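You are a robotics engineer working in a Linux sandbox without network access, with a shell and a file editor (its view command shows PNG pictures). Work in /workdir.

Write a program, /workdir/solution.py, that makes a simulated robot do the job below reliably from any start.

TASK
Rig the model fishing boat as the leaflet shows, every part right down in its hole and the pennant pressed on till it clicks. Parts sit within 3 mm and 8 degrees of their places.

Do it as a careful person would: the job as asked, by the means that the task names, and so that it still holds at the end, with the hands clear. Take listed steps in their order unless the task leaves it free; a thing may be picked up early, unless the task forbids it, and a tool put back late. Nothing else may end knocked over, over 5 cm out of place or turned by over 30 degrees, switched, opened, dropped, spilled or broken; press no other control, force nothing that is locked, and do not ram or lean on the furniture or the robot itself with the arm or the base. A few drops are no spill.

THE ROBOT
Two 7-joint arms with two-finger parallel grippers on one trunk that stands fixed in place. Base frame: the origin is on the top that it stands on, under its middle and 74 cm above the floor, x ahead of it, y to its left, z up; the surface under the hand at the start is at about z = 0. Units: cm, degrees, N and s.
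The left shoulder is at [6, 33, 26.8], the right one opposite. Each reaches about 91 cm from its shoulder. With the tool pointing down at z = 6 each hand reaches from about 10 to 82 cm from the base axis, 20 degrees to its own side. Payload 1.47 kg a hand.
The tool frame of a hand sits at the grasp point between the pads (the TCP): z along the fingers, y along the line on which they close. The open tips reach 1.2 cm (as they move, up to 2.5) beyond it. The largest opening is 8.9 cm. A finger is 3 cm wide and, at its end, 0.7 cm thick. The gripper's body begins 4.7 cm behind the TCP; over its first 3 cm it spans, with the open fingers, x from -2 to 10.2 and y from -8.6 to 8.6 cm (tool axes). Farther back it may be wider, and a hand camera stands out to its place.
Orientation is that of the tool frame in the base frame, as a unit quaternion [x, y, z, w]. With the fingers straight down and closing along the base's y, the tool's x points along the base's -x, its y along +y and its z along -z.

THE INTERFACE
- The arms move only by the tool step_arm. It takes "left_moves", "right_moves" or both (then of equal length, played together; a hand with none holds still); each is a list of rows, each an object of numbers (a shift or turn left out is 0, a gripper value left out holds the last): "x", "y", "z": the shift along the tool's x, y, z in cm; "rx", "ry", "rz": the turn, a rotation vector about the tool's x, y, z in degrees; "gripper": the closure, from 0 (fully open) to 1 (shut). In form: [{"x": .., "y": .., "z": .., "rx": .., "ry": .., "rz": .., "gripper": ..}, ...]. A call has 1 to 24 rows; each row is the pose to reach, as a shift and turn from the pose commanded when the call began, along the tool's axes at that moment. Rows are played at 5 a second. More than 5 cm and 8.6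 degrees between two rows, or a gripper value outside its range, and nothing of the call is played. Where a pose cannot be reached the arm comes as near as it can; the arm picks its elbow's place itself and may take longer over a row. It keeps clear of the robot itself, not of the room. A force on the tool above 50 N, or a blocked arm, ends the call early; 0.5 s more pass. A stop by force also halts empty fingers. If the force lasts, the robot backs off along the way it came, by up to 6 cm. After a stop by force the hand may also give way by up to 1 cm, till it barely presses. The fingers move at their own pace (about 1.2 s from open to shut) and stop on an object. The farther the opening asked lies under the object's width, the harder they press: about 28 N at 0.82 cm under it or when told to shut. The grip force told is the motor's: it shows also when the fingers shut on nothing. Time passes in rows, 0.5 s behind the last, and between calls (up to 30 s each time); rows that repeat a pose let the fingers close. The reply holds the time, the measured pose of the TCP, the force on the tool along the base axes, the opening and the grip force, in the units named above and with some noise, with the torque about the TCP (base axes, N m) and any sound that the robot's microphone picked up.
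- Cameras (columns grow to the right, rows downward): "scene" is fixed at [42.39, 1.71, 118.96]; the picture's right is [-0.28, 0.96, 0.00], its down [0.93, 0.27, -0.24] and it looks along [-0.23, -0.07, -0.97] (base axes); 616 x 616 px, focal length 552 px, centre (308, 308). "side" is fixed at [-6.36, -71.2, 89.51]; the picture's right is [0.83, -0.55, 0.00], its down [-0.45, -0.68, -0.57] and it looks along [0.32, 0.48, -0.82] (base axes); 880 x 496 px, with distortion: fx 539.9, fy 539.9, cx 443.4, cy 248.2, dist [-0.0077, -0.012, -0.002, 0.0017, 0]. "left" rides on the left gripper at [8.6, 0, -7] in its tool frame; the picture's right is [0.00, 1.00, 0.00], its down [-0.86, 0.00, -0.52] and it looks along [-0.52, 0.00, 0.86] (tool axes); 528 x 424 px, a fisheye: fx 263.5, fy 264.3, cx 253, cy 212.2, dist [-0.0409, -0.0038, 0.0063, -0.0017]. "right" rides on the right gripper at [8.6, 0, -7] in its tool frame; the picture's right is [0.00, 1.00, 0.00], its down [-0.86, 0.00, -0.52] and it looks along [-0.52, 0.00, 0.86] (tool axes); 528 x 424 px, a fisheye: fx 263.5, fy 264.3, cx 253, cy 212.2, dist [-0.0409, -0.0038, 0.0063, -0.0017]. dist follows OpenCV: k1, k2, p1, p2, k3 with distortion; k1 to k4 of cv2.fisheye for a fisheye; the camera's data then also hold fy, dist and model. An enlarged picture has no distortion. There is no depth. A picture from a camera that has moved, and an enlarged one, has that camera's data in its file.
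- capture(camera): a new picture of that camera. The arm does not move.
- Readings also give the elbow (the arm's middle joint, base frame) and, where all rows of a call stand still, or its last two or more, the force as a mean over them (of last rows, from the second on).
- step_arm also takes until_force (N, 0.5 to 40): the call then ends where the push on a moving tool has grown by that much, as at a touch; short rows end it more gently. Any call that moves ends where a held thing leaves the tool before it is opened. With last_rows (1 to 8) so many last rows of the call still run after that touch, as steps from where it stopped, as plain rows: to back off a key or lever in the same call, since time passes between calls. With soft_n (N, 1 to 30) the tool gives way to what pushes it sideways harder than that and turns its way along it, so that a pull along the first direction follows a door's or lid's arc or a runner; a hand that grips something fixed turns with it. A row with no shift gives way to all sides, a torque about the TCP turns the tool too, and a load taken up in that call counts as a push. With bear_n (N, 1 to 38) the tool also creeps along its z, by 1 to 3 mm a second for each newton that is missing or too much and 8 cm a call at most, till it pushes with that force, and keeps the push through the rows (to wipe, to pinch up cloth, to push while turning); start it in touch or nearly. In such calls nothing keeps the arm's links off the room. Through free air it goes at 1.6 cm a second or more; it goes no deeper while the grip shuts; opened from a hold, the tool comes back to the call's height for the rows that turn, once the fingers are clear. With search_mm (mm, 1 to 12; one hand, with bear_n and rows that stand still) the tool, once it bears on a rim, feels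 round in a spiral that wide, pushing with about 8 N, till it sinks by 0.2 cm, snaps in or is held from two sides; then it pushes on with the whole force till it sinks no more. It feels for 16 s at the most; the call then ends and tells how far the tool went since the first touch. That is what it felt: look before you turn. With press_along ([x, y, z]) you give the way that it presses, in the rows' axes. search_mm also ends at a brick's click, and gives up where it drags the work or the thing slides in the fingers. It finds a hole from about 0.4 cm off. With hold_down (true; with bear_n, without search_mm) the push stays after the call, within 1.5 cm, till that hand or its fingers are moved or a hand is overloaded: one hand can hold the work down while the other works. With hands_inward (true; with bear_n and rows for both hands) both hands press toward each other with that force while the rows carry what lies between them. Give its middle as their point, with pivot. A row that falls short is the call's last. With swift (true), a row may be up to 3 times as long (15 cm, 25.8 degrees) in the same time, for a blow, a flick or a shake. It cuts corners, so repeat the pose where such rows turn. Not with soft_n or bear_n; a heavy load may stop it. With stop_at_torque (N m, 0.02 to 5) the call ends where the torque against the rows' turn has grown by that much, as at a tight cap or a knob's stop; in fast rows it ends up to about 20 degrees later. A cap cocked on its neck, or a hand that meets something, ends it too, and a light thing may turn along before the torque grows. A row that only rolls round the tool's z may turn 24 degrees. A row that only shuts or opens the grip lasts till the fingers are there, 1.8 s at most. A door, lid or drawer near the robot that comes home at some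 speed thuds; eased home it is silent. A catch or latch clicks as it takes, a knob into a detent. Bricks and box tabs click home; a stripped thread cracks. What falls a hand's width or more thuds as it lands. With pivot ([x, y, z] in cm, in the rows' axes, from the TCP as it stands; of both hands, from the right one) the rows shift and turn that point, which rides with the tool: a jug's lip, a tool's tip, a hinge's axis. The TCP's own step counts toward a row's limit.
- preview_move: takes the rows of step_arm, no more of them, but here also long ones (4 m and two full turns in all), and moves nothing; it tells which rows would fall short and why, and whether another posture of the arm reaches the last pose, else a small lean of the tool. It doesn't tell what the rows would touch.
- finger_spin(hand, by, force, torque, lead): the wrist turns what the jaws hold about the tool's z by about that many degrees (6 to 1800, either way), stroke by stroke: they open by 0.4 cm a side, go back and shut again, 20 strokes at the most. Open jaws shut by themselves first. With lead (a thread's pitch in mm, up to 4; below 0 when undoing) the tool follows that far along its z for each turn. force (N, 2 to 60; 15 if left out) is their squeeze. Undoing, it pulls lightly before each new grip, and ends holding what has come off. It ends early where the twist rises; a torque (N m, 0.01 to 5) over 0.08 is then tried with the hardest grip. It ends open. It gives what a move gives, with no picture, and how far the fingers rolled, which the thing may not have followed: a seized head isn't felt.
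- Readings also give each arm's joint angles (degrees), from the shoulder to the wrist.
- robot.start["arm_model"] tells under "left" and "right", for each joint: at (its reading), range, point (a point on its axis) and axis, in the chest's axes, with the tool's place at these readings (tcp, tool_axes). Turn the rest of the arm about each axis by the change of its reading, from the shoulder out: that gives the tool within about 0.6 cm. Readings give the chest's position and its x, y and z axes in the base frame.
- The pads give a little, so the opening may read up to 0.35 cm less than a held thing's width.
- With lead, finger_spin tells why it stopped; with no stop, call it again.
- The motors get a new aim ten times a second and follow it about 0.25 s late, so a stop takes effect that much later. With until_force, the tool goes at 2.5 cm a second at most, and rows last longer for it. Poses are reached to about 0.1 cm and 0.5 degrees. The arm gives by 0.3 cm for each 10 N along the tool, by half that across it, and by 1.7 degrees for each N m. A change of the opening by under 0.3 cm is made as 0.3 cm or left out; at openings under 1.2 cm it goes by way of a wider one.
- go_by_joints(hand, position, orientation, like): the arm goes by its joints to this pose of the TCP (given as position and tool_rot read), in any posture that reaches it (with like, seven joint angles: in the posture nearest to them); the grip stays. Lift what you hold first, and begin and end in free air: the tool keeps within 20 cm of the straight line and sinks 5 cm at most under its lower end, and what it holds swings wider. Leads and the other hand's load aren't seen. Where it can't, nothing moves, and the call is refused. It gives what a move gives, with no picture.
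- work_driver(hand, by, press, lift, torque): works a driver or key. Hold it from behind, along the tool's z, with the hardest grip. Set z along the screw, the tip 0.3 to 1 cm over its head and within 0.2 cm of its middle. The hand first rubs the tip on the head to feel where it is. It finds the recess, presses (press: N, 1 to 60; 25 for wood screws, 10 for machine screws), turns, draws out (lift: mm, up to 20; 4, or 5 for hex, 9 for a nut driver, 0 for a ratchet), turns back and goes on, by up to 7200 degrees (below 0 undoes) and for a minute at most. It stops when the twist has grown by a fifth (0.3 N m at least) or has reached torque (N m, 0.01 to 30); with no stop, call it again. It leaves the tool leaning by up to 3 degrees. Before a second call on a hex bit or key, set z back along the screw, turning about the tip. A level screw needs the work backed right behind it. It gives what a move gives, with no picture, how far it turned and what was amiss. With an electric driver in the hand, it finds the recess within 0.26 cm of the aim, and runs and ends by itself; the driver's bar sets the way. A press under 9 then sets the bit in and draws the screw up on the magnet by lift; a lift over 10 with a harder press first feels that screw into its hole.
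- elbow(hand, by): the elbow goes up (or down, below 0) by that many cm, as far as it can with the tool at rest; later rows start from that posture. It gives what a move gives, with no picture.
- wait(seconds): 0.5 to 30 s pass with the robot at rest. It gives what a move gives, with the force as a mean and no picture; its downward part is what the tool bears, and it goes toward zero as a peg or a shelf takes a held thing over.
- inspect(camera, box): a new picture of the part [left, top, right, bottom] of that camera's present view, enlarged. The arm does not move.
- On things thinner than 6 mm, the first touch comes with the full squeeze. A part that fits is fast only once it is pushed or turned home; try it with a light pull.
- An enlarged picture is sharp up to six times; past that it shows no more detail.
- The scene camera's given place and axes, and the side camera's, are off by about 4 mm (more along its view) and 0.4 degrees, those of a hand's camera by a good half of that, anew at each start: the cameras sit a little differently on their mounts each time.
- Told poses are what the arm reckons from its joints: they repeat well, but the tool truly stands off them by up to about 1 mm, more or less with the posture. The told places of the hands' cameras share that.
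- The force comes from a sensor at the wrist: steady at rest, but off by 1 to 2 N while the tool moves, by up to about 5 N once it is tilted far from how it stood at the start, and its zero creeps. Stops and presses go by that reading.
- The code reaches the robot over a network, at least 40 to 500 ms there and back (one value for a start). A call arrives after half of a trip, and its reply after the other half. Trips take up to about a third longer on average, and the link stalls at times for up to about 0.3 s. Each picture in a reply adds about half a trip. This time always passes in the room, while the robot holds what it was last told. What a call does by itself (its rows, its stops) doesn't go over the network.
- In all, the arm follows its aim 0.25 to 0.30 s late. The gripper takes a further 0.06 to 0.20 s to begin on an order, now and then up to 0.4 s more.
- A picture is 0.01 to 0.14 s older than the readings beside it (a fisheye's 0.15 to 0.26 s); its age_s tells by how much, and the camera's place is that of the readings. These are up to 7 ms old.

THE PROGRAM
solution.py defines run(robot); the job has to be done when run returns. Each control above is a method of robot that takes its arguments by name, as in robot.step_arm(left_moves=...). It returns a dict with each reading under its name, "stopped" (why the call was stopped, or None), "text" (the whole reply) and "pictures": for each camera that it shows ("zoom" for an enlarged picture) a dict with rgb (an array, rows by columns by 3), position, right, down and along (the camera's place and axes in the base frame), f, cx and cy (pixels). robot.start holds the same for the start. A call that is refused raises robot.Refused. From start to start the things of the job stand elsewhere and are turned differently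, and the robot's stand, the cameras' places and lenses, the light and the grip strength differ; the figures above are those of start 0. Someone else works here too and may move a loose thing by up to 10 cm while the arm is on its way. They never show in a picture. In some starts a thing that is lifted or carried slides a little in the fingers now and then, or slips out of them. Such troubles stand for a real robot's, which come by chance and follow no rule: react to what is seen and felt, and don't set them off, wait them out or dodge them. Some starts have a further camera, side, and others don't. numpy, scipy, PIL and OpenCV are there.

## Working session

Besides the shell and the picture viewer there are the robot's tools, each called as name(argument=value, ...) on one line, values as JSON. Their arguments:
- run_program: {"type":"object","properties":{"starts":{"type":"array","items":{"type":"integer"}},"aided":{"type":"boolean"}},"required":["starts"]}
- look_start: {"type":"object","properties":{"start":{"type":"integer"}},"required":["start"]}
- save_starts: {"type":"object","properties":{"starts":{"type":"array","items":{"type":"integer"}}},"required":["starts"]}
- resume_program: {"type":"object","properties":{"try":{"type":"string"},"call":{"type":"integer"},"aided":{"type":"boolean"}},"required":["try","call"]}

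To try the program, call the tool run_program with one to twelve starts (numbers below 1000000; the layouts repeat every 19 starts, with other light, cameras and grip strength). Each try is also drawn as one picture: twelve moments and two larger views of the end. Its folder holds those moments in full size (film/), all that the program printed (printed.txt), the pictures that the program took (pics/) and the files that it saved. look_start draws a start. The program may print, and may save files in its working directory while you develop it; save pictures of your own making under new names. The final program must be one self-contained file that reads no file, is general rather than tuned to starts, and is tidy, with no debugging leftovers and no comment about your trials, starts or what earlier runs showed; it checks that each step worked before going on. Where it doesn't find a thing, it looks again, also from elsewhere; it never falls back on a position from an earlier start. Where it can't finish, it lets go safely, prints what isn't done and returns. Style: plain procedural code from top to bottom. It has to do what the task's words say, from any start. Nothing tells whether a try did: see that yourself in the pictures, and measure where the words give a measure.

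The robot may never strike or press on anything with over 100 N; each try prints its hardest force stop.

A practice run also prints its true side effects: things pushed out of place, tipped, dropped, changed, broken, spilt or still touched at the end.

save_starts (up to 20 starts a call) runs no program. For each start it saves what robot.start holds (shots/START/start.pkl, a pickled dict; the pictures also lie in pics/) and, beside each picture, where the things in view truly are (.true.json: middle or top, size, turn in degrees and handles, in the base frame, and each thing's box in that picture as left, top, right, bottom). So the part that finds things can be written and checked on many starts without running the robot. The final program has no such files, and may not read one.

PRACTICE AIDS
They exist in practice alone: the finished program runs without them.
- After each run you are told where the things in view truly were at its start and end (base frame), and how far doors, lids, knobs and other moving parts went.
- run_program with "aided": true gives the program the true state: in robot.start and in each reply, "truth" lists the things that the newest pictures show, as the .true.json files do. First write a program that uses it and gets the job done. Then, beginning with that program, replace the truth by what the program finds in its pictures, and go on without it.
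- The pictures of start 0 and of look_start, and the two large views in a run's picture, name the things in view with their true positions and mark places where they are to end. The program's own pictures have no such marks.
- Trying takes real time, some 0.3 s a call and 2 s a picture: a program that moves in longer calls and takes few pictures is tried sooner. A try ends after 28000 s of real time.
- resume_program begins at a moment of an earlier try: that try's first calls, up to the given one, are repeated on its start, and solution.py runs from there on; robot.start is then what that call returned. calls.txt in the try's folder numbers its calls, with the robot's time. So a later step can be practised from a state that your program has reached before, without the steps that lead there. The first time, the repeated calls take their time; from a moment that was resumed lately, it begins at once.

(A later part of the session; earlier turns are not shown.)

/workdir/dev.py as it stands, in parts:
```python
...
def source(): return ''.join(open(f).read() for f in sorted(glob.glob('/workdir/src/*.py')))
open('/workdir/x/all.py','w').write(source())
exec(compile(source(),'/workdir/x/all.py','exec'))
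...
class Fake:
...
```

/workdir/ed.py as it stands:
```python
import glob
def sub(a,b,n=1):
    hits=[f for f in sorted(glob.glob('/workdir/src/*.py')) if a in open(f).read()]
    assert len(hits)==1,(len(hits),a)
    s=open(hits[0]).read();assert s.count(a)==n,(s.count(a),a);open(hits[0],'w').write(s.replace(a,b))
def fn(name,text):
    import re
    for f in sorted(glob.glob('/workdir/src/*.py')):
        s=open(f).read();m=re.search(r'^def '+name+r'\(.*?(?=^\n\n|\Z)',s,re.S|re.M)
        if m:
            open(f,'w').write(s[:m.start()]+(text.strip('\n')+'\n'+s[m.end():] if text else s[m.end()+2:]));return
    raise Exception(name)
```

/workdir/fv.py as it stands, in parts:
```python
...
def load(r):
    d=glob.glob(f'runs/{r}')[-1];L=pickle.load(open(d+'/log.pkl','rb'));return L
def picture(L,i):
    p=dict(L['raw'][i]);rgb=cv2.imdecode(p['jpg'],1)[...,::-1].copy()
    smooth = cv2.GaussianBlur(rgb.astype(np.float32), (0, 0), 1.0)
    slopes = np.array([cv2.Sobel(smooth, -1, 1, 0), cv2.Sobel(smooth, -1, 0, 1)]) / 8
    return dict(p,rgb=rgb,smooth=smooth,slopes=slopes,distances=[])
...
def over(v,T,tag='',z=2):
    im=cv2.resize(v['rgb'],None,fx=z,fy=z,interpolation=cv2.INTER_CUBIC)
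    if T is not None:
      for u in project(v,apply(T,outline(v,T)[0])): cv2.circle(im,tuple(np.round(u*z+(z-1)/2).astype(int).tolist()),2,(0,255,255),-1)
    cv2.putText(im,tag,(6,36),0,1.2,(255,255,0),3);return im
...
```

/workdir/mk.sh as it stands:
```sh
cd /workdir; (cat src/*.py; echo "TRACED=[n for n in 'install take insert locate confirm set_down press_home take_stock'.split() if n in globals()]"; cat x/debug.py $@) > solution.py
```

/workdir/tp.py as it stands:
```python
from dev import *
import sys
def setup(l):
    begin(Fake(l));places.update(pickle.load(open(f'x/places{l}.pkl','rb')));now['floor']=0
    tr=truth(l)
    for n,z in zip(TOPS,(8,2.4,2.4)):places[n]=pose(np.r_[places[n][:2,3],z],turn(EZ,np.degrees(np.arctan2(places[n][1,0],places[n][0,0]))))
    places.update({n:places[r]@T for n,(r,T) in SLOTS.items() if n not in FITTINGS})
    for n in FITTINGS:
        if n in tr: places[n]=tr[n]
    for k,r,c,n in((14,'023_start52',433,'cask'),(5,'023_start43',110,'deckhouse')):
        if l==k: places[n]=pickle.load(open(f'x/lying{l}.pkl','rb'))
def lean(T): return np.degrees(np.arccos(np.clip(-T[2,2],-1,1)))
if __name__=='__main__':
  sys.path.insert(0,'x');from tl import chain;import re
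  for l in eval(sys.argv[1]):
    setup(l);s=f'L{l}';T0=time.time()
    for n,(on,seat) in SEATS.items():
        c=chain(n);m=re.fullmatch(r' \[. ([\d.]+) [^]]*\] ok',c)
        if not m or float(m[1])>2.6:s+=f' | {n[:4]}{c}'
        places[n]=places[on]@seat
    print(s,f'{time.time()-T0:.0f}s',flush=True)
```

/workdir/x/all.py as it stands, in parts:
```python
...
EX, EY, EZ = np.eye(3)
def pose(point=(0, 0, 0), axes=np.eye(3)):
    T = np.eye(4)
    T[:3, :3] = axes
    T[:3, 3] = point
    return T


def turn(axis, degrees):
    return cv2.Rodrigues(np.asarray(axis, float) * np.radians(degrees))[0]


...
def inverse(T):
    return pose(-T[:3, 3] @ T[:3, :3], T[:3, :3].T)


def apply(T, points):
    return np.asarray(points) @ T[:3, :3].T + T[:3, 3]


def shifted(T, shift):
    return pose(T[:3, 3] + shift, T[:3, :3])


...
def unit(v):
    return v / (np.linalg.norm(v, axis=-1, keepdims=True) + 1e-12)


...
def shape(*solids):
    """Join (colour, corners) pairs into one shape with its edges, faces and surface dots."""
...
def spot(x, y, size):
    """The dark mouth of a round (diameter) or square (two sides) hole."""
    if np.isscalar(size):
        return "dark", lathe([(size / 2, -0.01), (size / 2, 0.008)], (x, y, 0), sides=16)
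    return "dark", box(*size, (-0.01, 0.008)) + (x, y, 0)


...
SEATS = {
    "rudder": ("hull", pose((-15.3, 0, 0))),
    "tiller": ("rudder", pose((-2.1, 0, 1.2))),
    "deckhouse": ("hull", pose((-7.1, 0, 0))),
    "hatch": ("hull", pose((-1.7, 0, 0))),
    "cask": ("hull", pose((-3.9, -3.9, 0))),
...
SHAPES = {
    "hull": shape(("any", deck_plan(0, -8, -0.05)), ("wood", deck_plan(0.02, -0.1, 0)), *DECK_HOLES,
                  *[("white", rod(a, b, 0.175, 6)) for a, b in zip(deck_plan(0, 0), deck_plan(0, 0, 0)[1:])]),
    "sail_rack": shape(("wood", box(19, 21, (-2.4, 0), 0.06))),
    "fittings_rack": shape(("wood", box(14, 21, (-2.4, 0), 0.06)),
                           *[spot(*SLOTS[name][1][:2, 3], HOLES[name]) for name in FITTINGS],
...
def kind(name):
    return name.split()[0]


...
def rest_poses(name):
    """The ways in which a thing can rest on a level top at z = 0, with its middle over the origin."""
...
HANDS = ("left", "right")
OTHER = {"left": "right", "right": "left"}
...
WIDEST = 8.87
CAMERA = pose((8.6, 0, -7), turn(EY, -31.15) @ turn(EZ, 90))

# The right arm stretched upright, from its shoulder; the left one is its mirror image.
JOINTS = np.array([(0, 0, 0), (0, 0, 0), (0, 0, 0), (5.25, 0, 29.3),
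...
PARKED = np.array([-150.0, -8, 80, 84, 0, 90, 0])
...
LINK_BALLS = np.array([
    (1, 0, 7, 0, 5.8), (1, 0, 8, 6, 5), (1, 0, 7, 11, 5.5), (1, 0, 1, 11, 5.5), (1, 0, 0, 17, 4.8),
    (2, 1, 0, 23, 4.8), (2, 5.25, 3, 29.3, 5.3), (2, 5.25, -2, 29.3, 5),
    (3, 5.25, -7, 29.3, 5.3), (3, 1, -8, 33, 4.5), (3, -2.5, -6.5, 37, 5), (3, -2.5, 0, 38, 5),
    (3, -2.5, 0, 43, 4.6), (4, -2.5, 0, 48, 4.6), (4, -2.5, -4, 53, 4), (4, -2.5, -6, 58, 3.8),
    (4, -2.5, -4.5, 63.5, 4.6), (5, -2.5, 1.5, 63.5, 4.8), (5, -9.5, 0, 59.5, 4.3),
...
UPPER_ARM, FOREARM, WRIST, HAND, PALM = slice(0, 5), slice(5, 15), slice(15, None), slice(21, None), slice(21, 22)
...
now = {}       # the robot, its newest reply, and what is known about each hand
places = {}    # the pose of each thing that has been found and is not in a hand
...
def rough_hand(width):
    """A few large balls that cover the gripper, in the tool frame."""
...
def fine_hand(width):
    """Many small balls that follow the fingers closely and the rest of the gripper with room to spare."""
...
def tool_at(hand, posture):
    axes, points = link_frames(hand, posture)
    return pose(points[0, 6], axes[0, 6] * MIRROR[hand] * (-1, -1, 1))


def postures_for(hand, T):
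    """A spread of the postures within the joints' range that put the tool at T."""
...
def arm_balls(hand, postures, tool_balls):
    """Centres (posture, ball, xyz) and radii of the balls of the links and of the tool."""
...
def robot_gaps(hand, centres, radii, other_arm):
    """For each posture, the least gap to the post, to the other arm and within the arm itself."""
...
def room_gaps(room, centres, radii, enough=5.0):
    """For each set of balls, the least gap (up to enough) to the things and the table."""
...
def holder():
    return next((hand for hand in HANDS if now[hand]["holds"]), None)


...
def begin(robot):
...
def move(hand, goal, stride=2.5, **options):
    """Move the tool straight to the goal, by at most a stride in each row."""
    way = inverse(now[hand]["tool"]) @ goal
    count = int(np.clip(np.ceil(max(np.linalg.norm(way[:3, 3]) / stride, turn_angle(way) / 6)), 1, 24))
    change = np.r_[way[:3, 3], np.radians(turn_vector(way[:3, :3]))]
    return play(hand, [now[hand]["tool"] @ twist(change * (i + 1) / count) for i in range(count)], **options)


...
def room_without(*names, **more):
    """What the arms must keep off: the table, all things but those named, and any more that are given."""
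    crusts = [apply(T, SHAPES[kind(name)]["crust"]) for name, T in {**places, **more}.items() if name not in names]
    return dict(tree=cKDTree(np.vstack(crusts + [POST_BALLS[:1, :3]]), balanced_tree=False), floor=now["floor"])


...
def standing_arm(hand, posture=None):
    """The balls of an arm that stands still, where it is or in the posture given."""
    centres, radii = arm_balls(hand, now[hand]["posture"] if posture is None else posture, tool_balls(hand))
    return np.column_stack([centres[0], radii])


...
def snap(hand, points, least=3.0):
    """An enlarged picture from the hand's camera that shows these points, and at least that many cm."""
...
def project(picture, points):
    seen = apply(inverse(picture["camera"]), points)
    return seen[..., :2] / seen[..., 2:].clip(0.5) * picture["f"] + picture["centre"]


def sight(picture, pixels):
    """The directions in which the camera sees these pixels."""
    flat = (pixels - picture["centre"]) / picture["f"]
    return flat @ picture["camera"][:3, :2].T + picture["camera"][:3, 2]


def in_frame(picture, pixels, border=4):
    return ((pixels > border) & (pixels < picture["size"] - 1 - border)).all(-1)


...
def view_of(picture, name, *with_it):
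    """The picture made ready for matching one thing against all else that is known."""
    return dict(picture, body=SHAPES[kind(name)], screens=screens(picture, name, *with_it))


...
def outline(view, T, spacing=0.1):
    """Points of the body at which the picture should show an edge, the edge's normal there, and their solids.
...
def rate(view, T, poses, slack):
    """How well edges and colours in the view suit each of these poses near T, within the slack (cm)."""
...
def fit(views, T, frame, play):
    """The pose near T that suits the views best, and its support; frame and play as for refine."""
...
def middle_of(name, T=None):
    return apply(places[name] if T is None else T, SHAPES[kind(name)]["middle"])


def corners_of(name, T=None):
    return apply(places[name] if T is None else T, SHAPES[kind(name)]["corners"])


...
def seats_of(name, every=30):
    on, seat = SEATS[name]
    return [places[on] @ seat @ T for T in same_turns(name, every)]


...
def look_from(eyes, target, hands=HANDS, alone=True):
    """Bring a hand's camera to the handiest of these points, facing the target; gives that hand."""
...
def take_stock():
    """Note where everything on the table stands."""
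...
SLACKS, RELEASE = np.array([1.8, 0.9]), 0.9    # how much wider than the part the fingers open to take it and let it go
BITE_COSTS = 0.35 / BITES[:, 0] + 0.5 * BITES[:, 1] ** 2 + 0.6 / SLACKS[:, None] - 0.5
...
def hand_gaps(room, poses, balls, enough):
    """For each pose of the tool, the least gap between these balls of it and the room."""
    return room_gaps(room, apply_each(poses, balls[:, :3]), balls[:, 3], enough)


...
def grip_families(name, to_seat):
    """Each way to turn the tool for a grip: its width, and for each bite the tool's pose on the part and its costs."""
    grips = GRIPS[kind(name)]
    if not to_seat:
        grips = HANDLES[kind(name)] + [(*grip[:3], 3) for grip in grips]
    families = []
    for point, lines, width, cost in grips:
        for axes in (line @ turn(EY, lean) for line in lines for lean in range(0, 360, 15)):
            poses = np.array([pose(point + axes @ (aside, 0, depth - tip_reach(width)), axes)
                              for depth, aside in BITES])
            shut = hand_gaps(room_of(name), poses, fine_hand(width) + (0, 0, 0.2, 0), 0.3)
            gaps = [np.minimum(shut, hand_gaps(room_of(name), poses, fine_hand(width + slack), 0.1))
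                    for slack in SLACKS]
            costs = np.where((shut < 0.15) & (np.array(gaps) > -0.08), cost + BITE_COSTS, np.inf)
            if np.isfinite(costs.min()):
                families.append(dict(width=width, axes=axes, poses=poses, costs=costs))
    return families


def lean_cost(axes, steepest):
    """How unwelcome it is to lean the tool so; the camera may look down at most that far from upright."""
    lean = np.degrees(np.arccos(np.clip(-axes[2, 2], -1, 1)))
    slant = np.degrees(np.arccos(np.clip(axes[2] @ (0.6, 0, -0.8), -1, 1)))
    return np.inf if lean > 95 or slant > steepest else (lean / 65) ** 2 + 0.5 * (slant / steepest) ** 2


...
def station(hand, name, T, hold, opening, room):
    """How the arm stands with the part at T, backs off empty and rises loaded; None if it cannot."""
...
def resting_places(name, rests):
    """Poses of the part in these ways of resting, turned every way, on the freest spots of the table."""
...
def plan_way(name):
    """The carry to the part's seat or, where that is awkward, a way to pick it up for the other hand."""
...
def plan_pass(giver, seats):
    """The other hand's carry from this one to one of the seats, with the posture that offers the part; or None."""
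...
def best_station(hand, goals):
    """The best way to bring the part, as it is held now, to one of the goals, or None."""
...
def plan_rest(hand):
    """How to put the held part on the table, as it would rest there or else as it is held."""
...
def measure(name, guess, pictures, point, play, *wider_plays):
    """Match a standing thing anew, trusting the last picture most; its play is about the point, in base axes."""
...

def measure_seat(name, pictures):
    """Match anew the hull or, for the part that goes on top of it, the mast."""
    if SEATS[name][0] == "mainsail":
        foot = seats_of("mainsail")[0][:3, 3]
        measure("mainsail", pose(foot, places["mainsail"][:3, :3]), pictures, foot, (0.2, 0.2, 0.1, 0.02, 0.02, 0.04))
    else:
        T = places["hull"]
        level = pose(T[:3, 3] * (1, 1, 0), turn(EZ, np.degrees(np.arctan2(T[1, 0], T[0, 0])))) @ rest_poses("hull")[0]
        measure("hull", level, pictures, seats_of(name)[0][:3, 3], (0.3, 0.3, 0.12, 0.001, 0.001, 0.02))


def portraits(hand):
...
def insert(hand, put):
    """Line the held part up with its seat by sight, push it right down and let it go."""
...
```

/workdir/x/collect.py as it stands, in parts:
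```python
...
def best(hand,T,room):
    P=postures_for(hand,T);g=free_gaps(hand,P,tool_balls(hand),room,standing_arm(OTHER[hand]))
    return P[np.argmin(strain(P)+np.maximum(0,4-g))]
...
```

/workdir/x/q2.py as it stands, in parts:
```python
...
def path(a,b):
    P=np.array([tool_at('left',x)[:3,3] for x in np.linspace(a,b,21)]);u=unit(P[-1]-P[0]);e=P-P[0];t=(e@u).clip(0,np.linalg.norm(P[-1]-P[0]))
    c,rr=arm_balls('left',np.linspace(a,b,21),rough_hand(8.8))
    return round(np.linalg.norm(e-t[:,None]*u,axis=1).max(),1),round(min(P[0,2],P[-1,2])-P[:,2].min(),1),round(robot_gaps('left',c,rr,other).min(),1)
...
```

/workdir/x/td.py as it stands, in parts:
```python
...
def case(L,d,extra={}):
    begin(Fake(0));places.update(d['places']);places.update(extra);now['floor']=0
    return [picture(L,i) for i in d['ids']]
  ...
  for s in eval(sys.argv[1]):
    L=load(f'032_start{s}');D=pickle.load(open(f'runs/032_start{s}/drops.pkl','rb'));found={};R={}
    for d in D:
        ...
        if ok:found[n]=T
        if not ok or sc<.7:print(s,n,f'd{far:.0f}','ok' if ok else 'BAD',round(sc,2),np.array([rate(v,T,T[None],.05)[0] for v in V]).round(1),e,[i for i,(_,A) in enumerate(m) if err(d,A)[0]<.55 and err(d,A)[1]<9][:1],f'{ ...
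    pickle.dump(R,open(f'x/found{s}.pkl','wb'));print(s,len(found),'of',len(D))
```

```bash
cd /workdir && cat > /tmp/e.py <<'EOF'
from ed import *
fn("measure_seat", '''
def measure_seat(name, pictures):
    """Match anew the hull or, for the part that goes on top of it, the mast if that is in sight."""
    if SEATS[name][0] == "mainsail" and len(outline(view_of(pictures[-1], "mainsail"), places["mainsail"])[0]) > 40:
        foot = seats_of("mainsail")[0][:3, 3]
        measure("mainsail", pose(foot, places["mainsail"][:3, :3]), pictures, foot, (0.2, 0.2, 0.1, 0.02, 0.02, 0.04))
    else:
        T = places["hull"]
        level = pose(T[:3, 3] * (1, 1, 0), turn(EZ, np.degrees(np.arctan2(T[1, 0], T[0, 0])))) @ rest_poses("hull")[0]
        measure("hull", level, pictures, seats_of(name)[0][:3, 3], (0.3, 0.3, 0.12, 0.001, 0.001, 0.02))
''')
sub('''            costs = np.where((shut < 0.15) & (np.array(gaps) > -0.08), cost + BITE_COSTS, np.inf)
''','''            hides_mast = name == "pennant" and to_seat and axes[2] @ TO_CAMERA > 0.97
            costs = np.where((shut < 0.15) & (np.array(gaps) > -0.08), cost + BITE_COSTS + hides_mast, np.inf)
''')
sub("axes[2] @ (0.6, 0, -0.8)","axes[2] @ TO_CAMERA")
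sub('''CAMERA = pose((8.6, 0, -7), turn(EY, -31.15) @ turn(EZ, 90))
''','''CAMERA = pose((8.6, 0, -7), turn(EY, -31.15) @ turn(EZ, 90))
TO_CAMERA = np.array([0.6, 0, -0.8])    # from the finger tips
''')
EOF
python3 /tmp/e.py 2>&1 || PYTHONPATH=. python3 /tmp/e.py
cat > x/tl.py <<'EOF'
import sys;sys.path.insert(0,'/workdir')
from tp import *
def desc(p):
    H=inverse(p['pick']['hold'])
    return f" [{p['hand'][0]} {p['cost']:.1f} {lean(p['pick']['part']@H):.0f}"+(f"/{lean(p['put']['part']@H):.0f}" if p['put'] else '')+f" w{p['width']}]"
def chain(n,steps=6):
    s='';laid=False
    for h in HANDS:now[h].update(tried=[],holds=None,hold=None)
    for i in range(steps):
        h=holder()
        if h:
            put=best_station(h,resting_places(n,[r for r in rest_poses(n) if r[2,2]>.9]))
            p=None if put else plan_pass(h,seats_of(n)) or laid and plan_pass(h,[])
            if not p:
                try:put=put or plan_rest(h)
                except Trouble:s+=' NOREST';break
                places[n]=put['part'];s+=f" down{put['part'][2,2]:.1f}";laid=True
            now[h].update(holds=None,hold=None)
            if not p:continue
        else:
            try:p=plan_way(n);places.pop(n)
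            except Trouble: return s+' NONE'
        s+=desc(p)
        if p['put']:return s+' ok'
        T=p['pick']['part']@inverse(p['pick']['hold'])
        now[p['hand']].update(holds=n,hold=p['pick']['hold'],width=p['width'],tool=T);now[p['hand']]['tried'].append(T)
    for h in HANDS:now[h].update(tried=[],holds=None,hold=None)
    return s+' LOOP'
if __name__=='__main__':
  for n in eval(sys.argv[1]):
    setup(4)
    for m in list(SEATS)[:list(SEATS).index(n)]:places[m]=seats_of(m)[0]
    for r in rest_poses(n):
        t=time.time();spot=resting_places(n,[pose()])[0];places[n]=spot@pose(axes=turn(EZ,70))@r
        print(n,r[2,:3].round(1),chain(n),f'{time.time()-t:.0f}s',flush=True)
EOF
cat > x/tg.py <<'EOF'
# grasp planning on the recorded drops: tg.py "starts" [full]
import sys;sys.path.insert(0,'/workdir');sys.path.insert(0,'/workdir/x')
from tl import *
cv2.setNumThreads(1)
def scene(s,n):
    D=pickle.load(open(f'runs/032_start{s}/drops.pkl','rb'));R=pickle.load(open(f'x/found{s}.pkl','rb'))
    d=next(d for d in D if d['name']==n)
    begin(Fake(s%19));places.update(d['places']);now['floor']=0
    for m in list(SEATS)[:list(SEATS).index(n)]:places[m]=seats_of(m)[0]
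    T=R[n][0][0][1]
    tree=cKDTree(apply(T,SHAPES[kind(n)]['crust']))
    for m in list(SEATS)[:list(SEATS).index(n)]:
        if m!=SEATS[n][0] and tree.query(apply(places[m],SHAPES[kind(m)]['crust']))[0].min()<.3:del places[m]
    places[n]=T
    for h in HANDS:now[h].update(posture=PARKED.copy(),tool=tool_at(h,PARKED))
    return T
if __name__=='__main__':
  for s in eval(sys.argv[1]):
    R=pickle.load(open(f'x/found{s}.pkl','rb'));out=f'{s}:'
    for n,(m,ok) in R.items():
        if not ok:continue
        T=scene(s,n);t=time.time()
        if len(sys.argv)>2:c=chain(n)
        else:
            try:c=desc(plan_way(n))
            except Trouble:c=' NONE'
        out+=f' {n[:4]}{n[-1]*(n[-1]<"9")}{c}'
    print(out,flush=True)
EOF
sh mk.sh; cat dev.py | head -30; (python3 x/tg.py "[0,3,7,8]" > v/o1.txt 2>&1 & python3 x/tg.py "[11,13,16,17]" > v/o2.txt 2>&1; wait); cat v/o1.txt v/o2.txt
```

```text
import os,glob,pickle,time,json
os.environ['OMP_NUM_THREADS']='1'
def source(): return ''.join(open(f).read() for f in sorted(glob.glob('/workdir/src/*.py')))
open('/workdir/x/all.py','w').write(source())
exec(compile(source(),'/workdir/x/all.py','exec'))
np.set_printoptions(precision=2,suppress=True,linewidth=200)
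from mon import mon
from sv import log
from tr import things
NAMES={'model boat hull':'hull','red mainsail':'mainsail','white jib':'jib','yellow mizzen sail':'mizzen','fishing pole':'pole','deckhouse':'deckhouse','hatch cover':'hatch','windlass':'windlass','little cask':'cask','rudder':'rudder','tiller':'tiller','blue pennant':'pennant'}
class Fake:
    class Refused(Exception):pass
    def __init__(s,l): s.start=pickle.load(open(f'/workdir/shots/{l}/start.pkl','rb'))
def truth(l):
    o={}
    for t in things(l):
        n=NAMES.get(t['name'])
        if n and n!='pole' and t['tilt']<10:
            R=turn(EZ,t['yaw']);o[n]=pose(t['centre']-R@SHAPES[n]['middle'],R)
    o['hull'][2,3]=8
    o['sail_rack']=o['rudder']@inverse(SLOTS['rudder'][1]);o['fittings_rack']=o['tiller']@inverse(SLOTS['tiller'][1])
    for r in('sail_rack','fittings_rack'):o[r][2,3]=2.4
    for n,(r,T) in SLOTS.items():
        if n not in FITTINGS:o[n]=o[r]@T
    return o
def pic(e):
    now[e['hand']]['width']=e['width'];p=read_picture(e['hand'],e['pic']);p['rgb']=e['pic']['rgb'];p['tag']=e['tag'];return p
def draw(p,items,crop=False,bodies=None):
    im=cv2.resize(p['rgb'],None,fx=2,fy=2,interpolation=cv2.INTER_CUBIC);us=[]
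    for n,T in items.items():
0: rudd [r 6.7 4 w3.06] till [l 6.2 6 w0.58] deck [l 2.1 25/60 w3.6] hatc [r 7.2 23 w2.5] cask [r 7.1 25 w0.8] mizz NONE main [r 4.8 17 w0.97] jib [r 0.8 1/0 w0.2] pole1 NONE penn [l 6.1 7 w1.95]
3: rudd [r 2.4 7/0 w3.4] hatc [l 1.2 1/0 w4] wind [l 5.4 5 w2] mizz [r 5.8 21 w0.2] main [r 6.0 13 w0.97] jib [l 4.3 7 w2] pole1 [l 3.4 40/60 w0.7] penn [r 1.2 7/15 w1.29]
7: till [l 1.3 13/15 w1.8] hatc [r 4.4 3 w3.2] cask [l 4.8 13 w0.8] wind [l 0.9 0/0 w1.2] mizz NONE main [l 3.0 35/60 w0.87] jib [l 0.9 1/0 w0.2] pole1 NONE penn NONE
8: deck [l 3.5 11/75 w4] cask [r 1.1 2/0 w1.87] wind [l 0.9 0/0 w1.2] mizz [l 5.3 8 w0.77] main [l 4.0 5/75 w0.87] jib [r 4.0 4 w2] penn [r 7.7 6 w1.95]
11: till NONE deck [r 4.1 5 w1.6] main [r 4.7 17 w0.97] jib NONE pole1 [l 4.6 33/90 w0.72] pole2 NONE penn [l 0.8 16/0 w1.29]
13: rudd [l 6.2 9 w3.06] hatc [l 4.5 9 w2.8] wind [l 4.4 12 w2] mizz [l 3.6 8 w0.77] main [r 3.1 32/75 w0.87] jib [l 2.1 15/15 w0.2] pole1 [l 5.4 27 w0.75] penn NONE
16: rudd [l 5.1 4 w0.5] till NONE hatc [l 1.1 1/0 w4] cask [r 6.4 5 w1.87] mizz [l 5.9 27 w0.77] main [l 4.9 34/60 w0.87] jib [l 0.7 0/0 w0.2] penn [r 6.0 5 w1.95]
17: rudd [r 7.2 60 w0.5] till NONE hatc [r 2.9 4/60 w4] cask [l 5.6 9 w0.8] wind NONE mizz [r 4.2 26/90 w0.7] main NONE jib NONE pole2 [l 7.7 5 w0.75] penn [r 4.2 1 w0.16]
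```

```bash
cd /workdir && cat x/vd.py; cat mon.py
```

```text
# vd.py size start:name ... : views of recorded drops, found outline and true centre
import sys;sys.path.insert(0,'/workdir');sys.path.insert(0,'/workdir/x')
from td import *
ims=[];G='-g' in sys.argv
for a in [a for a in sys.argv[2:] if a!='-g']:
    s,n=a.split(':');L=load(f'032_start{s}');D=pickle.load(open(f'runs/032_start{s}/drops.pkl','rb'));d=[d for d in D if d['name'].replace(' ','')==n][0];n=d['name']
    try:T=pickle.load(open(f'x/found{s}.pkl','rb'))[n][0][0][1]
    except Exception:T=None
    for p in case(L,d):
        v=view_of(p,n)
        if G:
            g=colour_gains(v);cs=np.unique(SHAPES[kind(n)]['colours']);v['rgb']=cv2.resize(np.uint8(np.dstack([g[c].clip(0)*255 for c in (list(cs)*3)[:3]])),v['rgb'].shape[1::-1])
        im=over(v,T,a)
        for t in true_of(d):cv2.circle(im,tuple(int(x*2) for x in project(p,np.array(t['centre'])).clip(-999,999)),22,(255,0,255),3)
        ims.append(im)
mon(ims,4,size=int(sys.argv[1]))
import sys,glob
from PIL import Image,ImageDraw
def mon(files,cols,out='v/a.png',size=528,label=True):
    rows=(len(files)+cols-1)//cols
    W=Image.new('RGB',(size*cols,size*rows))
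    for i,f in enumerate(files):
        im=Image.open(f).convert('RGB') if isinstance(f,str) else Image.fromarray(f)
        s=size/max(im.size);im=im.resize((int(im.size[0]*s),int(im.size[1]*s)),Image.LANCZOS)
        if label and isinstance(f,str):ImageDraw.Draw(im).text((3,3),f.split('/')[-1][:-4],fill=(255,255,0))
        W.paste(im,(size*(i%cols),size*(i//cols)))
    W.save(out)
if __name__=='__main__':
    mon(sys.argv[3:],int(sys.argv[1]),size=int(sys.argv[2]))
```

```bash
cd /workdir && cat > x/vb.py <<'EOF'
# vb.py size start:name ... : best view of each recorded drop, cropped
import sys;sys.path.insert(0,'/workdir');sys.path.insert(0,'/workdir/x')
from td import *
ims=[]
for a in sys.argv[2:]:
    s,n=a.split(':');L=load(f'032_start{s}');D=pickle.load(open(f'runs/032_start{s}/drops.pkl','rb'));d=[d for d in D if d['name'].replace(' ','')==n][0];n=d['name']
    T=pickle.load(open(f'x/found{s}.pkl','rb'))[n][0][0][1]
    v=max((view_of(p,n) for p in case(L,d)),key=lambda v:rate(v,T,T[None],.05)[0])
    im=over(v,T,'');c=project(v,middle_of(n,T))*2;r=int(2*v['f']*(SHAPES[kind(n)]['radius']+5)/np.linalg.norm(middle_of(n,T)-v['camera'][:3,3]))
    im=cv2.resize(cv2.getRectSubPix(im,(2*r,2*r),tuple(map(float,c))),(400,400));cv2.putText(im,a,(6,26),0,.9,(255,255,0),2);ims.append(im)
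mon(ims,5,size=int(sys.argv[1]))
EOF
python3 x/vb.py 300 0:mizzen 0:pole1 7:mizzen 7:pole1 7:pennant 11:tiller 11:jib 11:pole2 13:pennant 16:tiller 17:tiller 17:windlass 17:mainsail 17:jib
```

```text
(no output)
```

View /workdir/v/a.png

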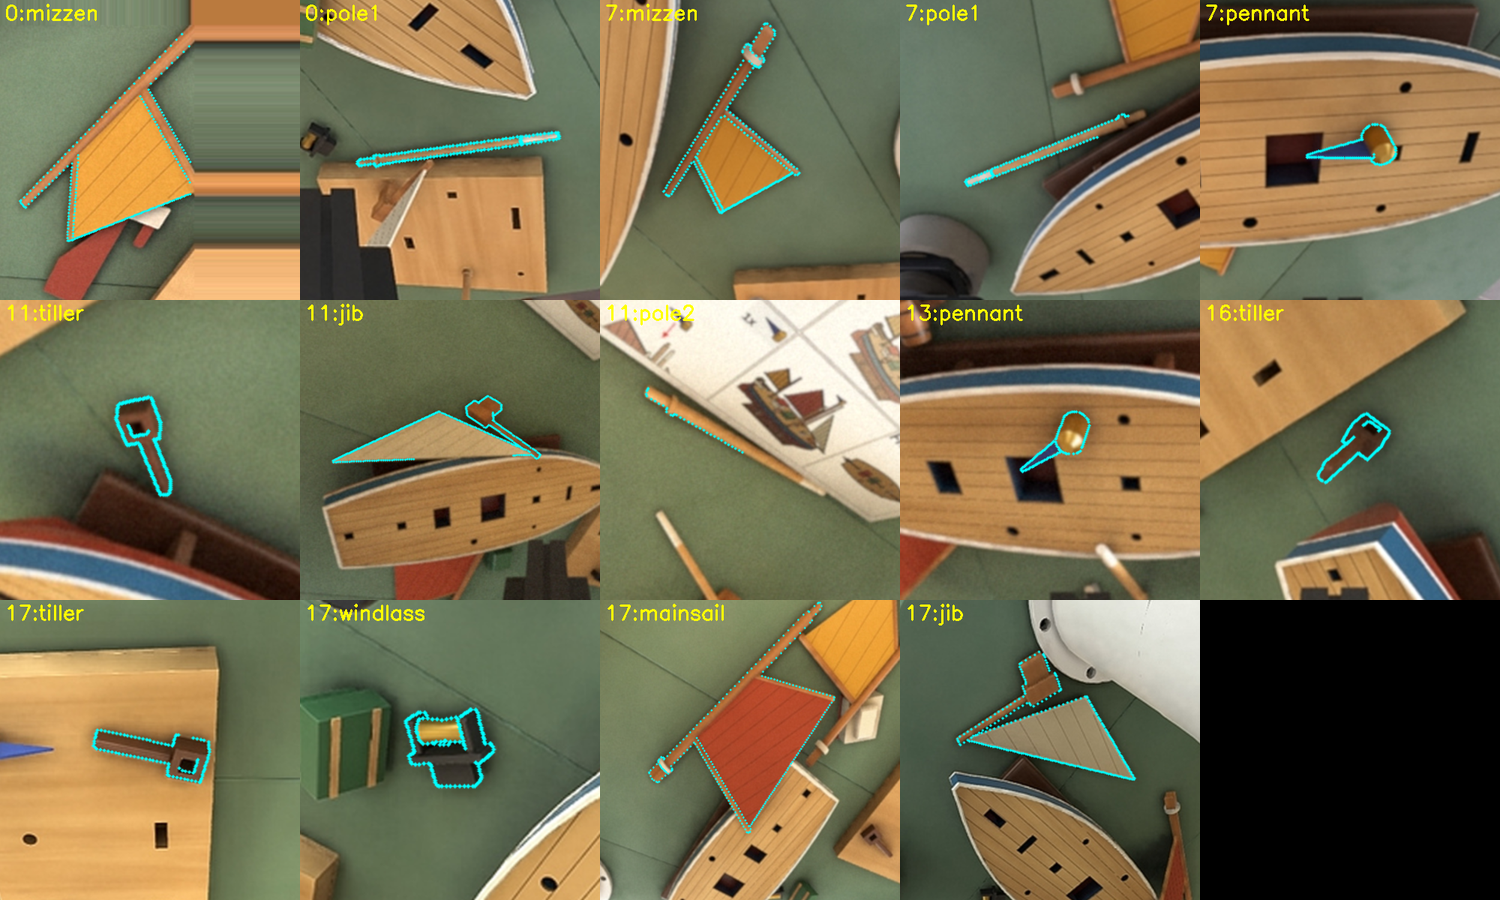

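```bash
cd /workdir && cat > x/why.py <<'EOF'
import sys;sys.path.insert(0,'/workdir');sys.path.insert(0,'/workdir/x')
from tg import *
from collections import Counter
def why_station(hand,name,T,hold,opening,room):
    tool=T@inverse(hold);rough,other_arm=rough_hand(opening),standing_arm(OTHER[hand],PARKED)
    P=postures_for(hand,tool)
    if not len(P):return 'ik'
    c,r=arm_balls(hand,P,rough);l=slice(FOREARM.start,len(LINK_BALLS))
    a,b=room_gaps(room,c[:,l],r[l]),robot_gaps(hand,c,r,other_arm)
    if np.minimum(a,b).max()<=1.2:return 'armroom' if a.max()<=1.2 else 'self'
    return 'OK' if station(hand,name,T,hold,opening,room) else 'legs'
def why(n):
    T=places[n];room=room_without(n);C=Counter();best=(-9,None)
    for f in grip_families(kind(n),False):
        if np.isinf(lean_cost(T[:3,:3]@f['axes'],72)):continue
        G=[]
        for slack in SLACKS:
            shut,opened=fine_hand(f['width']),fine_hand(f['width']+slack)
            G.append(hand_gaps(room,T@f['poses'],np.vstack([shut[shut[:,2]>1.5],opened]),.35))
        G=np.where(np.isfinite(f['costs']),G,-9);w,b=np.unravel_index(G.argmax(),G.shape)
        if G.max()>best[0]:best=(G.max(),f,w,b)
        if G.max()<=.08:C['crowd']+=1;continue
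        for h in HANDS:C[why_station(h,n,T,inverse(f['poses'][b]),f['width']+SLACKS[w],room)]+=1
    g,f,w,b=best;balls=fine_hand(f['width']+SLACKS[w]);P=(T@f['poses'][b])[None]
    near=min((hand_gaps(dict(tree=cKDTree(apply(S,SHAPES[kind(m)]['crust'])),floor=-9),P,balls,3)[0],m) for m,S in places.items() if m!=n)
    return f"at {middle_of(n).round(1)} low {corners_of(n)[:,2].min():.2f} best gap {g:.2f} near {near[1]} {near[0]:.2f} {dict(C)}"
if __name__=='__main__':
  for a in sys.argv[1:]:
    s,n=a.split(':');n=n.replace('pole','pole ');scene(int(s),n);print(a,why(n))
EOF
python3 x/why.py 0:mizzen 0:pole1 7:mizzen 7:pole1 7:pennant 11:tiller 11:jib 11:pole2 13:pennant 16:tiller 17:tiller 17:windlass 17:mainsail 17:jib
```

```text
0:mizzen at [ 43.1 -25.    1.2] low -0.11 best gap -0.04 near leaflet 0.37 {'crowd': 108}
0:pole1 at [27.9 24.4  0.7] low 0.25 best gap -0.04 near sail_rack 0.02 {'crowd': 232}
7:mizzen at [21.6 23.6  0.5] low 0.04 best gap -0.35 near foot left 0.68 {'crowd': 121}
7:pole1 at [14.1 12.7  0.4] low -0.04 best gap -0.26 near post -0.17 {'crowd': 273}
7:pennant at [23.8  9.8  9. ] low 8.06 best gap -1.07 near jib -1.07 {'crowd': 66}
11:tiller at [33.5 -7.6  0.4] low -0.43 best gap -0.30 near hull 0.95 {'crowd': 34}
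11:jib at [37.9 11.   5. ] low 0.03 best gap -0.53 near windlass -0.53 {'crowd': 65}
11:pole2 at [54.8 13.2  0.8] low 0.09 best gap -0.31 near leaflet -0.29 {'crowd': 236}
13:pennant at [22.9 18.4  9.1] low 8.03 best gap -0.09 near pole 2 -0.09 {'crowd': 66}
16:tiller at [ 28.5 -14.3   2.9] low -0.06 best gap 0.21 near deckhouse 0.32 {'crowd': 53, 'armroom': 2}
17:tiller at [31.1 -3.7  2.9] low 2.17 best gap 0.02 near fittings_rack 0.02 {'crowd': 34}
17:windlass at [16.8  3.5  0.6] low -0.15 best gap 0.15 near post 0.69 {'crowd': 42, 'self': 2}
17:mainsail at [33.7 17.8  5.2] low -0.01 best gap -0.07 near hull 2.60 {'crowd': 108}
17:jib at [10.5 21.3  0.4] low 0.02 best gap -1.31 near foot left -1.31 {'crowd': 15}
```

```bash
cd /workdir && cat > x/hv.py <<'EOF'
import sys;sys.path.insert(0,'/workdir');sys.path.insert(0,'/workdir/x')
from td import *
C=[]
for s in (0,3,7,8,11,13,16,17):
    L=load(f'032_start{s}');D=pickle.load(open(f'runs/032_start{s}/drops.pkl','rb'))
    for d in D:
        H=d['places']['hull']
        for i in d['ids']:
            p=L['raw'][i];u=project(p,apply(H,SHAPES['hull']['corners']))
            e=apply(inverse(H),p['camera'][:3,3])
            if in_frame(p,u).mean()>.93:C.append((s,i,H,e))
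az=lambda e:np.degrees(np.arctan2(abs(e[1]),e[0]))
out=[]
for a in range(0,180,30):
    c=[c for c in C if a<=az(c[3])<a+30]
    if c:out.append(min(c,key=lambda c:unit(c[3])[2]))
pickle.dump(out,open('x/hv.pkl','wb'))
for c in out:print(c[0],c[1],c[3])
EOF
python3 x/hv.py; cat > x/hv2.py <<'EOF'
import sys;sys.path.insert(0,'/workdir');sys.path.insert(0,'/workdir/x')
from td import *
ims=[]
for s,i,H,e in pickle.load(open('x/hv.pkl','rb')):
    p=picture(load(f'032_start{s}'),i);v=dict(p,body=SHAPES['hull'],screens={})
    T=fit([v],H,H,(.3,.3,.2,.004,.004,.02))[0]
    v['body']=shape(*[('red' if c=='any' else c,x) for c,x in SHAPES['hull']['solids']])
    v['rgb']=np.uint8(255*(v['rgb']/255.)**.6)
    ims.append(over(v,T if len(sys.argv)>1 else None,''))
mon(ims,3,size=600)
EOF
python3 x/hv2.py
```

```text
16 71 [68.33  5.55 28.21]
8 71 [30.97 43.18 28.25]
13 85 [ 13.77 -58.    27.96]
17 76 [ -3.54 -62.45  28.02]
7 75 [-37.41 -50.5   27.88]
11 58 [-54.96  20.88  27.21]
```

View /workdir/v/a.png

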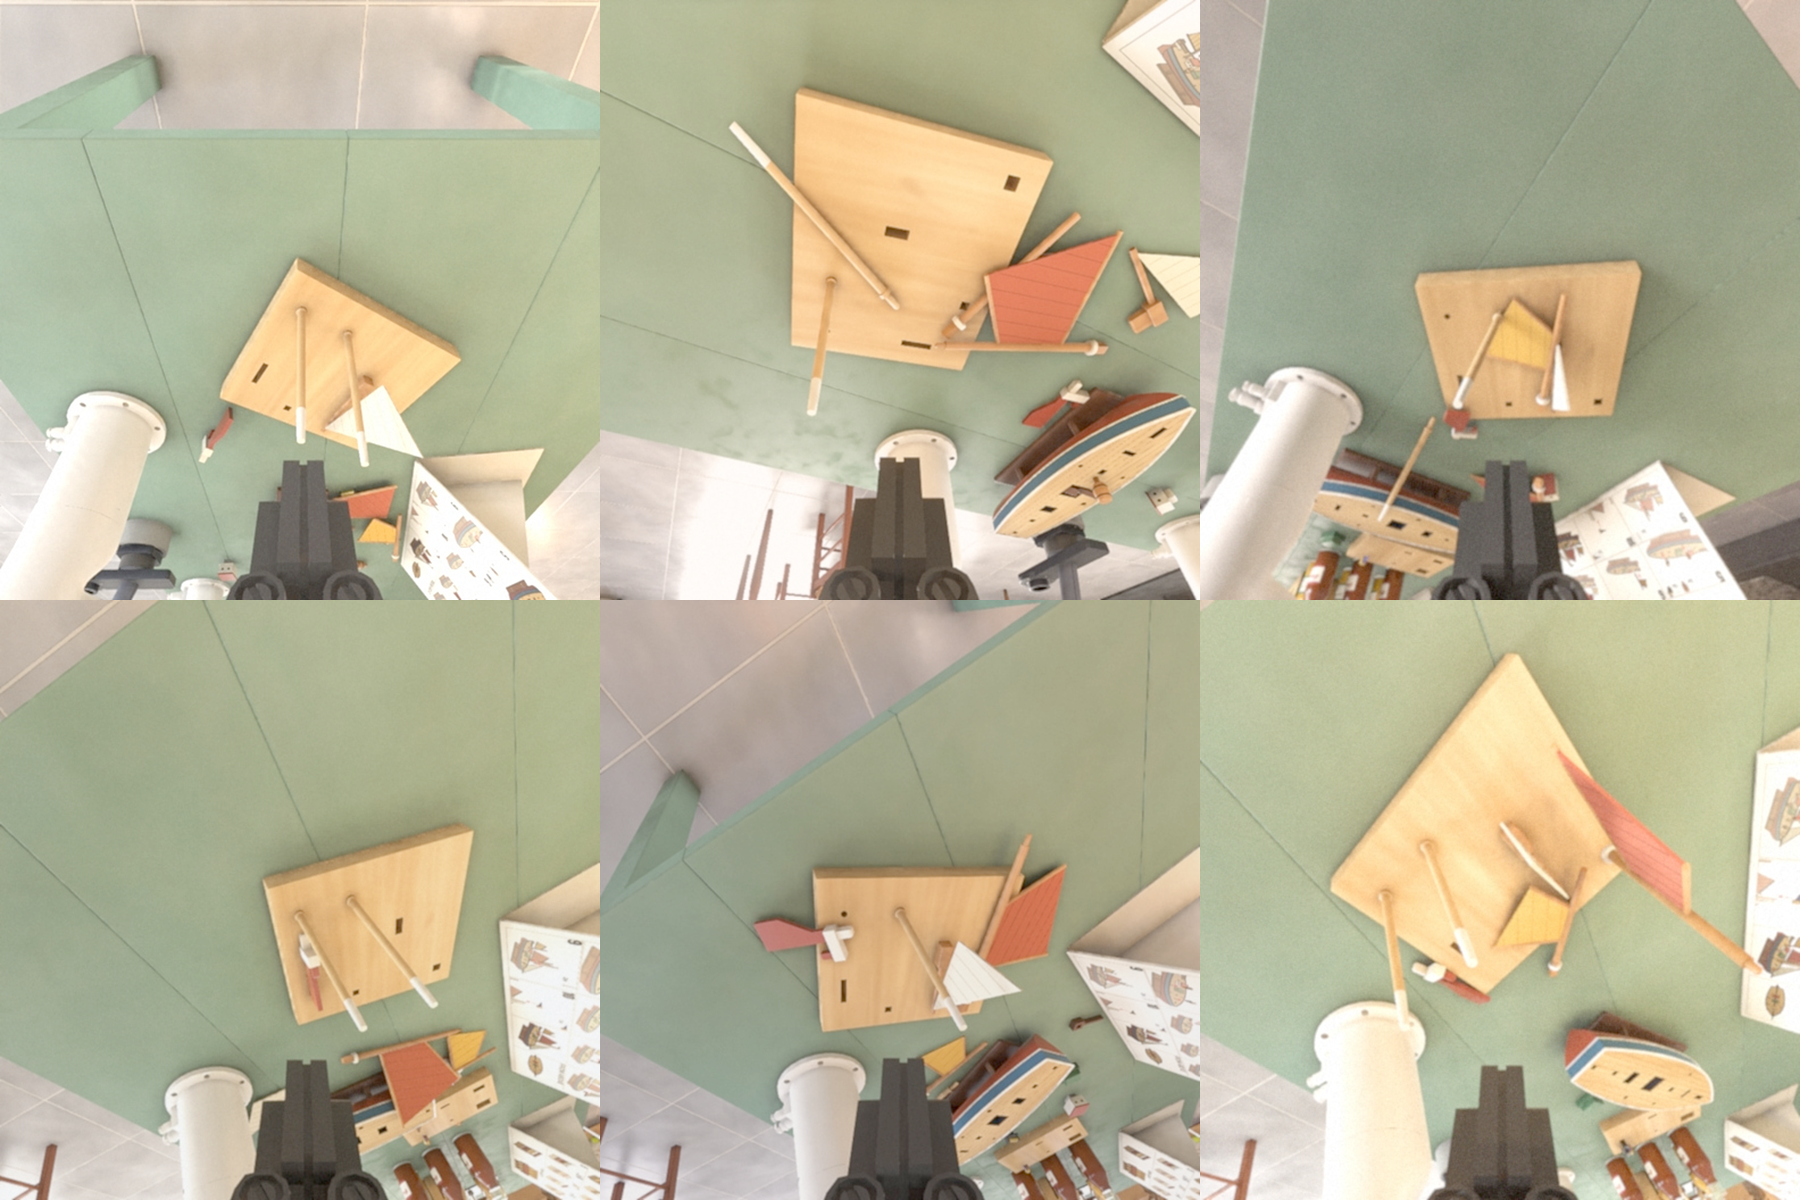

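```bash
cd /workdir && cat > x/exp9.py <<'EOF'
def _run(robot):
    begin(robot); OUT = []
    for hand in HANDS:
        tool = now[hand]["tool"]; move(hand, shifted(tool, max(0, 40 - tool[2, 3]) * EZ), 4)
    take_stock(); H = places["hull"]; c = apply(H, (0, 0, -4))
    for az in range(0, 360, 40):
        for el in (15, 25, 35):
            eyes = [c + r * H[:3, :3] @ turn(EZ, az + d) @ turn(EY, -el) @ EX for d in (-8, 0, 8) for r in (30, 36)]
            try: h = look_from(eyes, c)
            except OutOfReach: continue
            OUT.append((snap(h, corners_of("hull"))["id"], H, az, el)); break
    pickle.dump(OUT, open("hv.pkl", "wb"))
EOF
sh mk.sh x/exp9.py
```

```text
(no output)
```

run_program(starts=[11])

```text
start 11: the program ran to its end; ended at 170 s after 75 calls; force stops 0; side effects: none; picture: runs/033_start11/film.png
truly, at the start (base frame, cm): model boat hull middle [35.4, 3.7, 4.0], turned -61.0 degrees; red mainsail middle [37.0, 46.1, 11.1], turned -74.0 degrees; white jib middle [31.5, 45.1, 8.8], turned -74.0 degrees; yellow mizzen sail middle [27.1, 40.7, 8.2], turned -74.0 degrees; fishing pole middle [19.2, 48.1, 9.8], turned -74.0 degrees; fishing pole middle [24.5, 49.6, 9.8], turned -74.0 degrees; deckhouse middle [23.7, -32.5, 1.9], turned 11.0 degrees; hatch cover middle [16.5, -5.4, 1.2], turned 56.0 degrees; windlass middle [18.1, -25.7, 1.6], turned 2.0 degrees; little cask middle [51.0, -23.0, 1.8], turned -108.0 degrees; rudder middle [22.2, 37.9, 5.1], turned -74.0 degrees; tiller middle [27.1, -19.8, 3.1], turned -93.0 degrees; blue pennant middle [26.8, -26.7, 3.4], turned -93.0 degrees; brown gift bottle middle [39.0, -39.5, 8.3], turned -76.0 degrees; brown gift bottle middle [30.5, -39.5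, 8.3], turned -88.0 degrees; fittings rack middle [34.0, -23.5, 1.7], turned -93.0 degrees
truly, at the end (base frame, cm): model boat hull middle [35.4, 3.7, 4.0], turned -61.0 degrees; red mainsail middle [37.0, 46.1, 11.1], turned -74.0 degrees; white jib middle [31.5, 45.1, 8.8], turned -74.0 degrees; yellow mizzen sail middle [27.1, 40.7, 8.2], turned -74.0 degrees; fishing pole middle [19.2, 48.1, 9.8], turned -74.0 degrees; fishing pole middle [24.5, 49.6, 9.8], turned -74.0 degrees; deckhouse middle [23.7, -32.5, 1.9], turned 11.0 degrees; hatch cover middle [16.5, -5.4, 1.2], turned 56.0 degrees; windlass middle [18.1, -25.7, 1.6], turned 2.0 degrees; little cask middle [51.0, -23.0, 1.8], turned -108.0 degrees; rudder middle [22.2, 37.9, 5.1], turned -74.0 degrees; tiller middle [27.1, -19.8, 3.1], turned -93.0 degrees; blue pennant middle [26.8, -26.7, 3.4], turned -93.0 degrees; fittings rack middle [34.0, -23.5, 1.7], turned -93.0 degrees; brown gift bottle middle [30.5, -39.5, 8.3], turned -88.0 degrees; brown gift bottle middle [39.0, -39.5, 8.3], turned -76.0 degrees
```

```bash
cd /workdir && cat > x/hv2.py <<'EOF'
import sys;sys.path.insert(0,'/workdir');sys.path.insert(0,'/workdir/x')
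from td import *
ims=[];L=load('033_start11');O=pickle.load(open('runs/033_start11/hv.pkl','rb'));print([(o[2],o[3]) for o in O])
for k in eval(sys.argv[1]):
    i,H,az,el=O[k]
    p=picture(L,i);v=dict(p,body=SHAPES['hull'],screens={})
    T=fit([v],H,H,(.3,.3,.2,.004,.004,.02))[0]
    v['body']=shape(*[(str(i) if c=='any' else c,x) for i,(c,x) in enumerate(SHAPES['hull']['solids'])])
    v['rgb']=np.uint8(255*(v['rgb']/255.)**.7)
    im=over(v,T if len(sys.argv)>2 else None,'');u=project(v,corners_of('hull',T))*2
    c=(u.min(0)+u.max(0))/2;r=int(np.ptp(u,axis=0).max()/2+20)
    ims.append(cv2.getRectSubPix(im,(2*r,2*r),tuple(map(float,c))))
mon(ims,3,size=520)
EOF
python3 x/hv2.py "range(6)"
```

```text
[(0, 15), (40, 15), (80, 35), (120, 15), (160, 25), (200, 15), (240, 25), (280, 15), (320, 15)]
```

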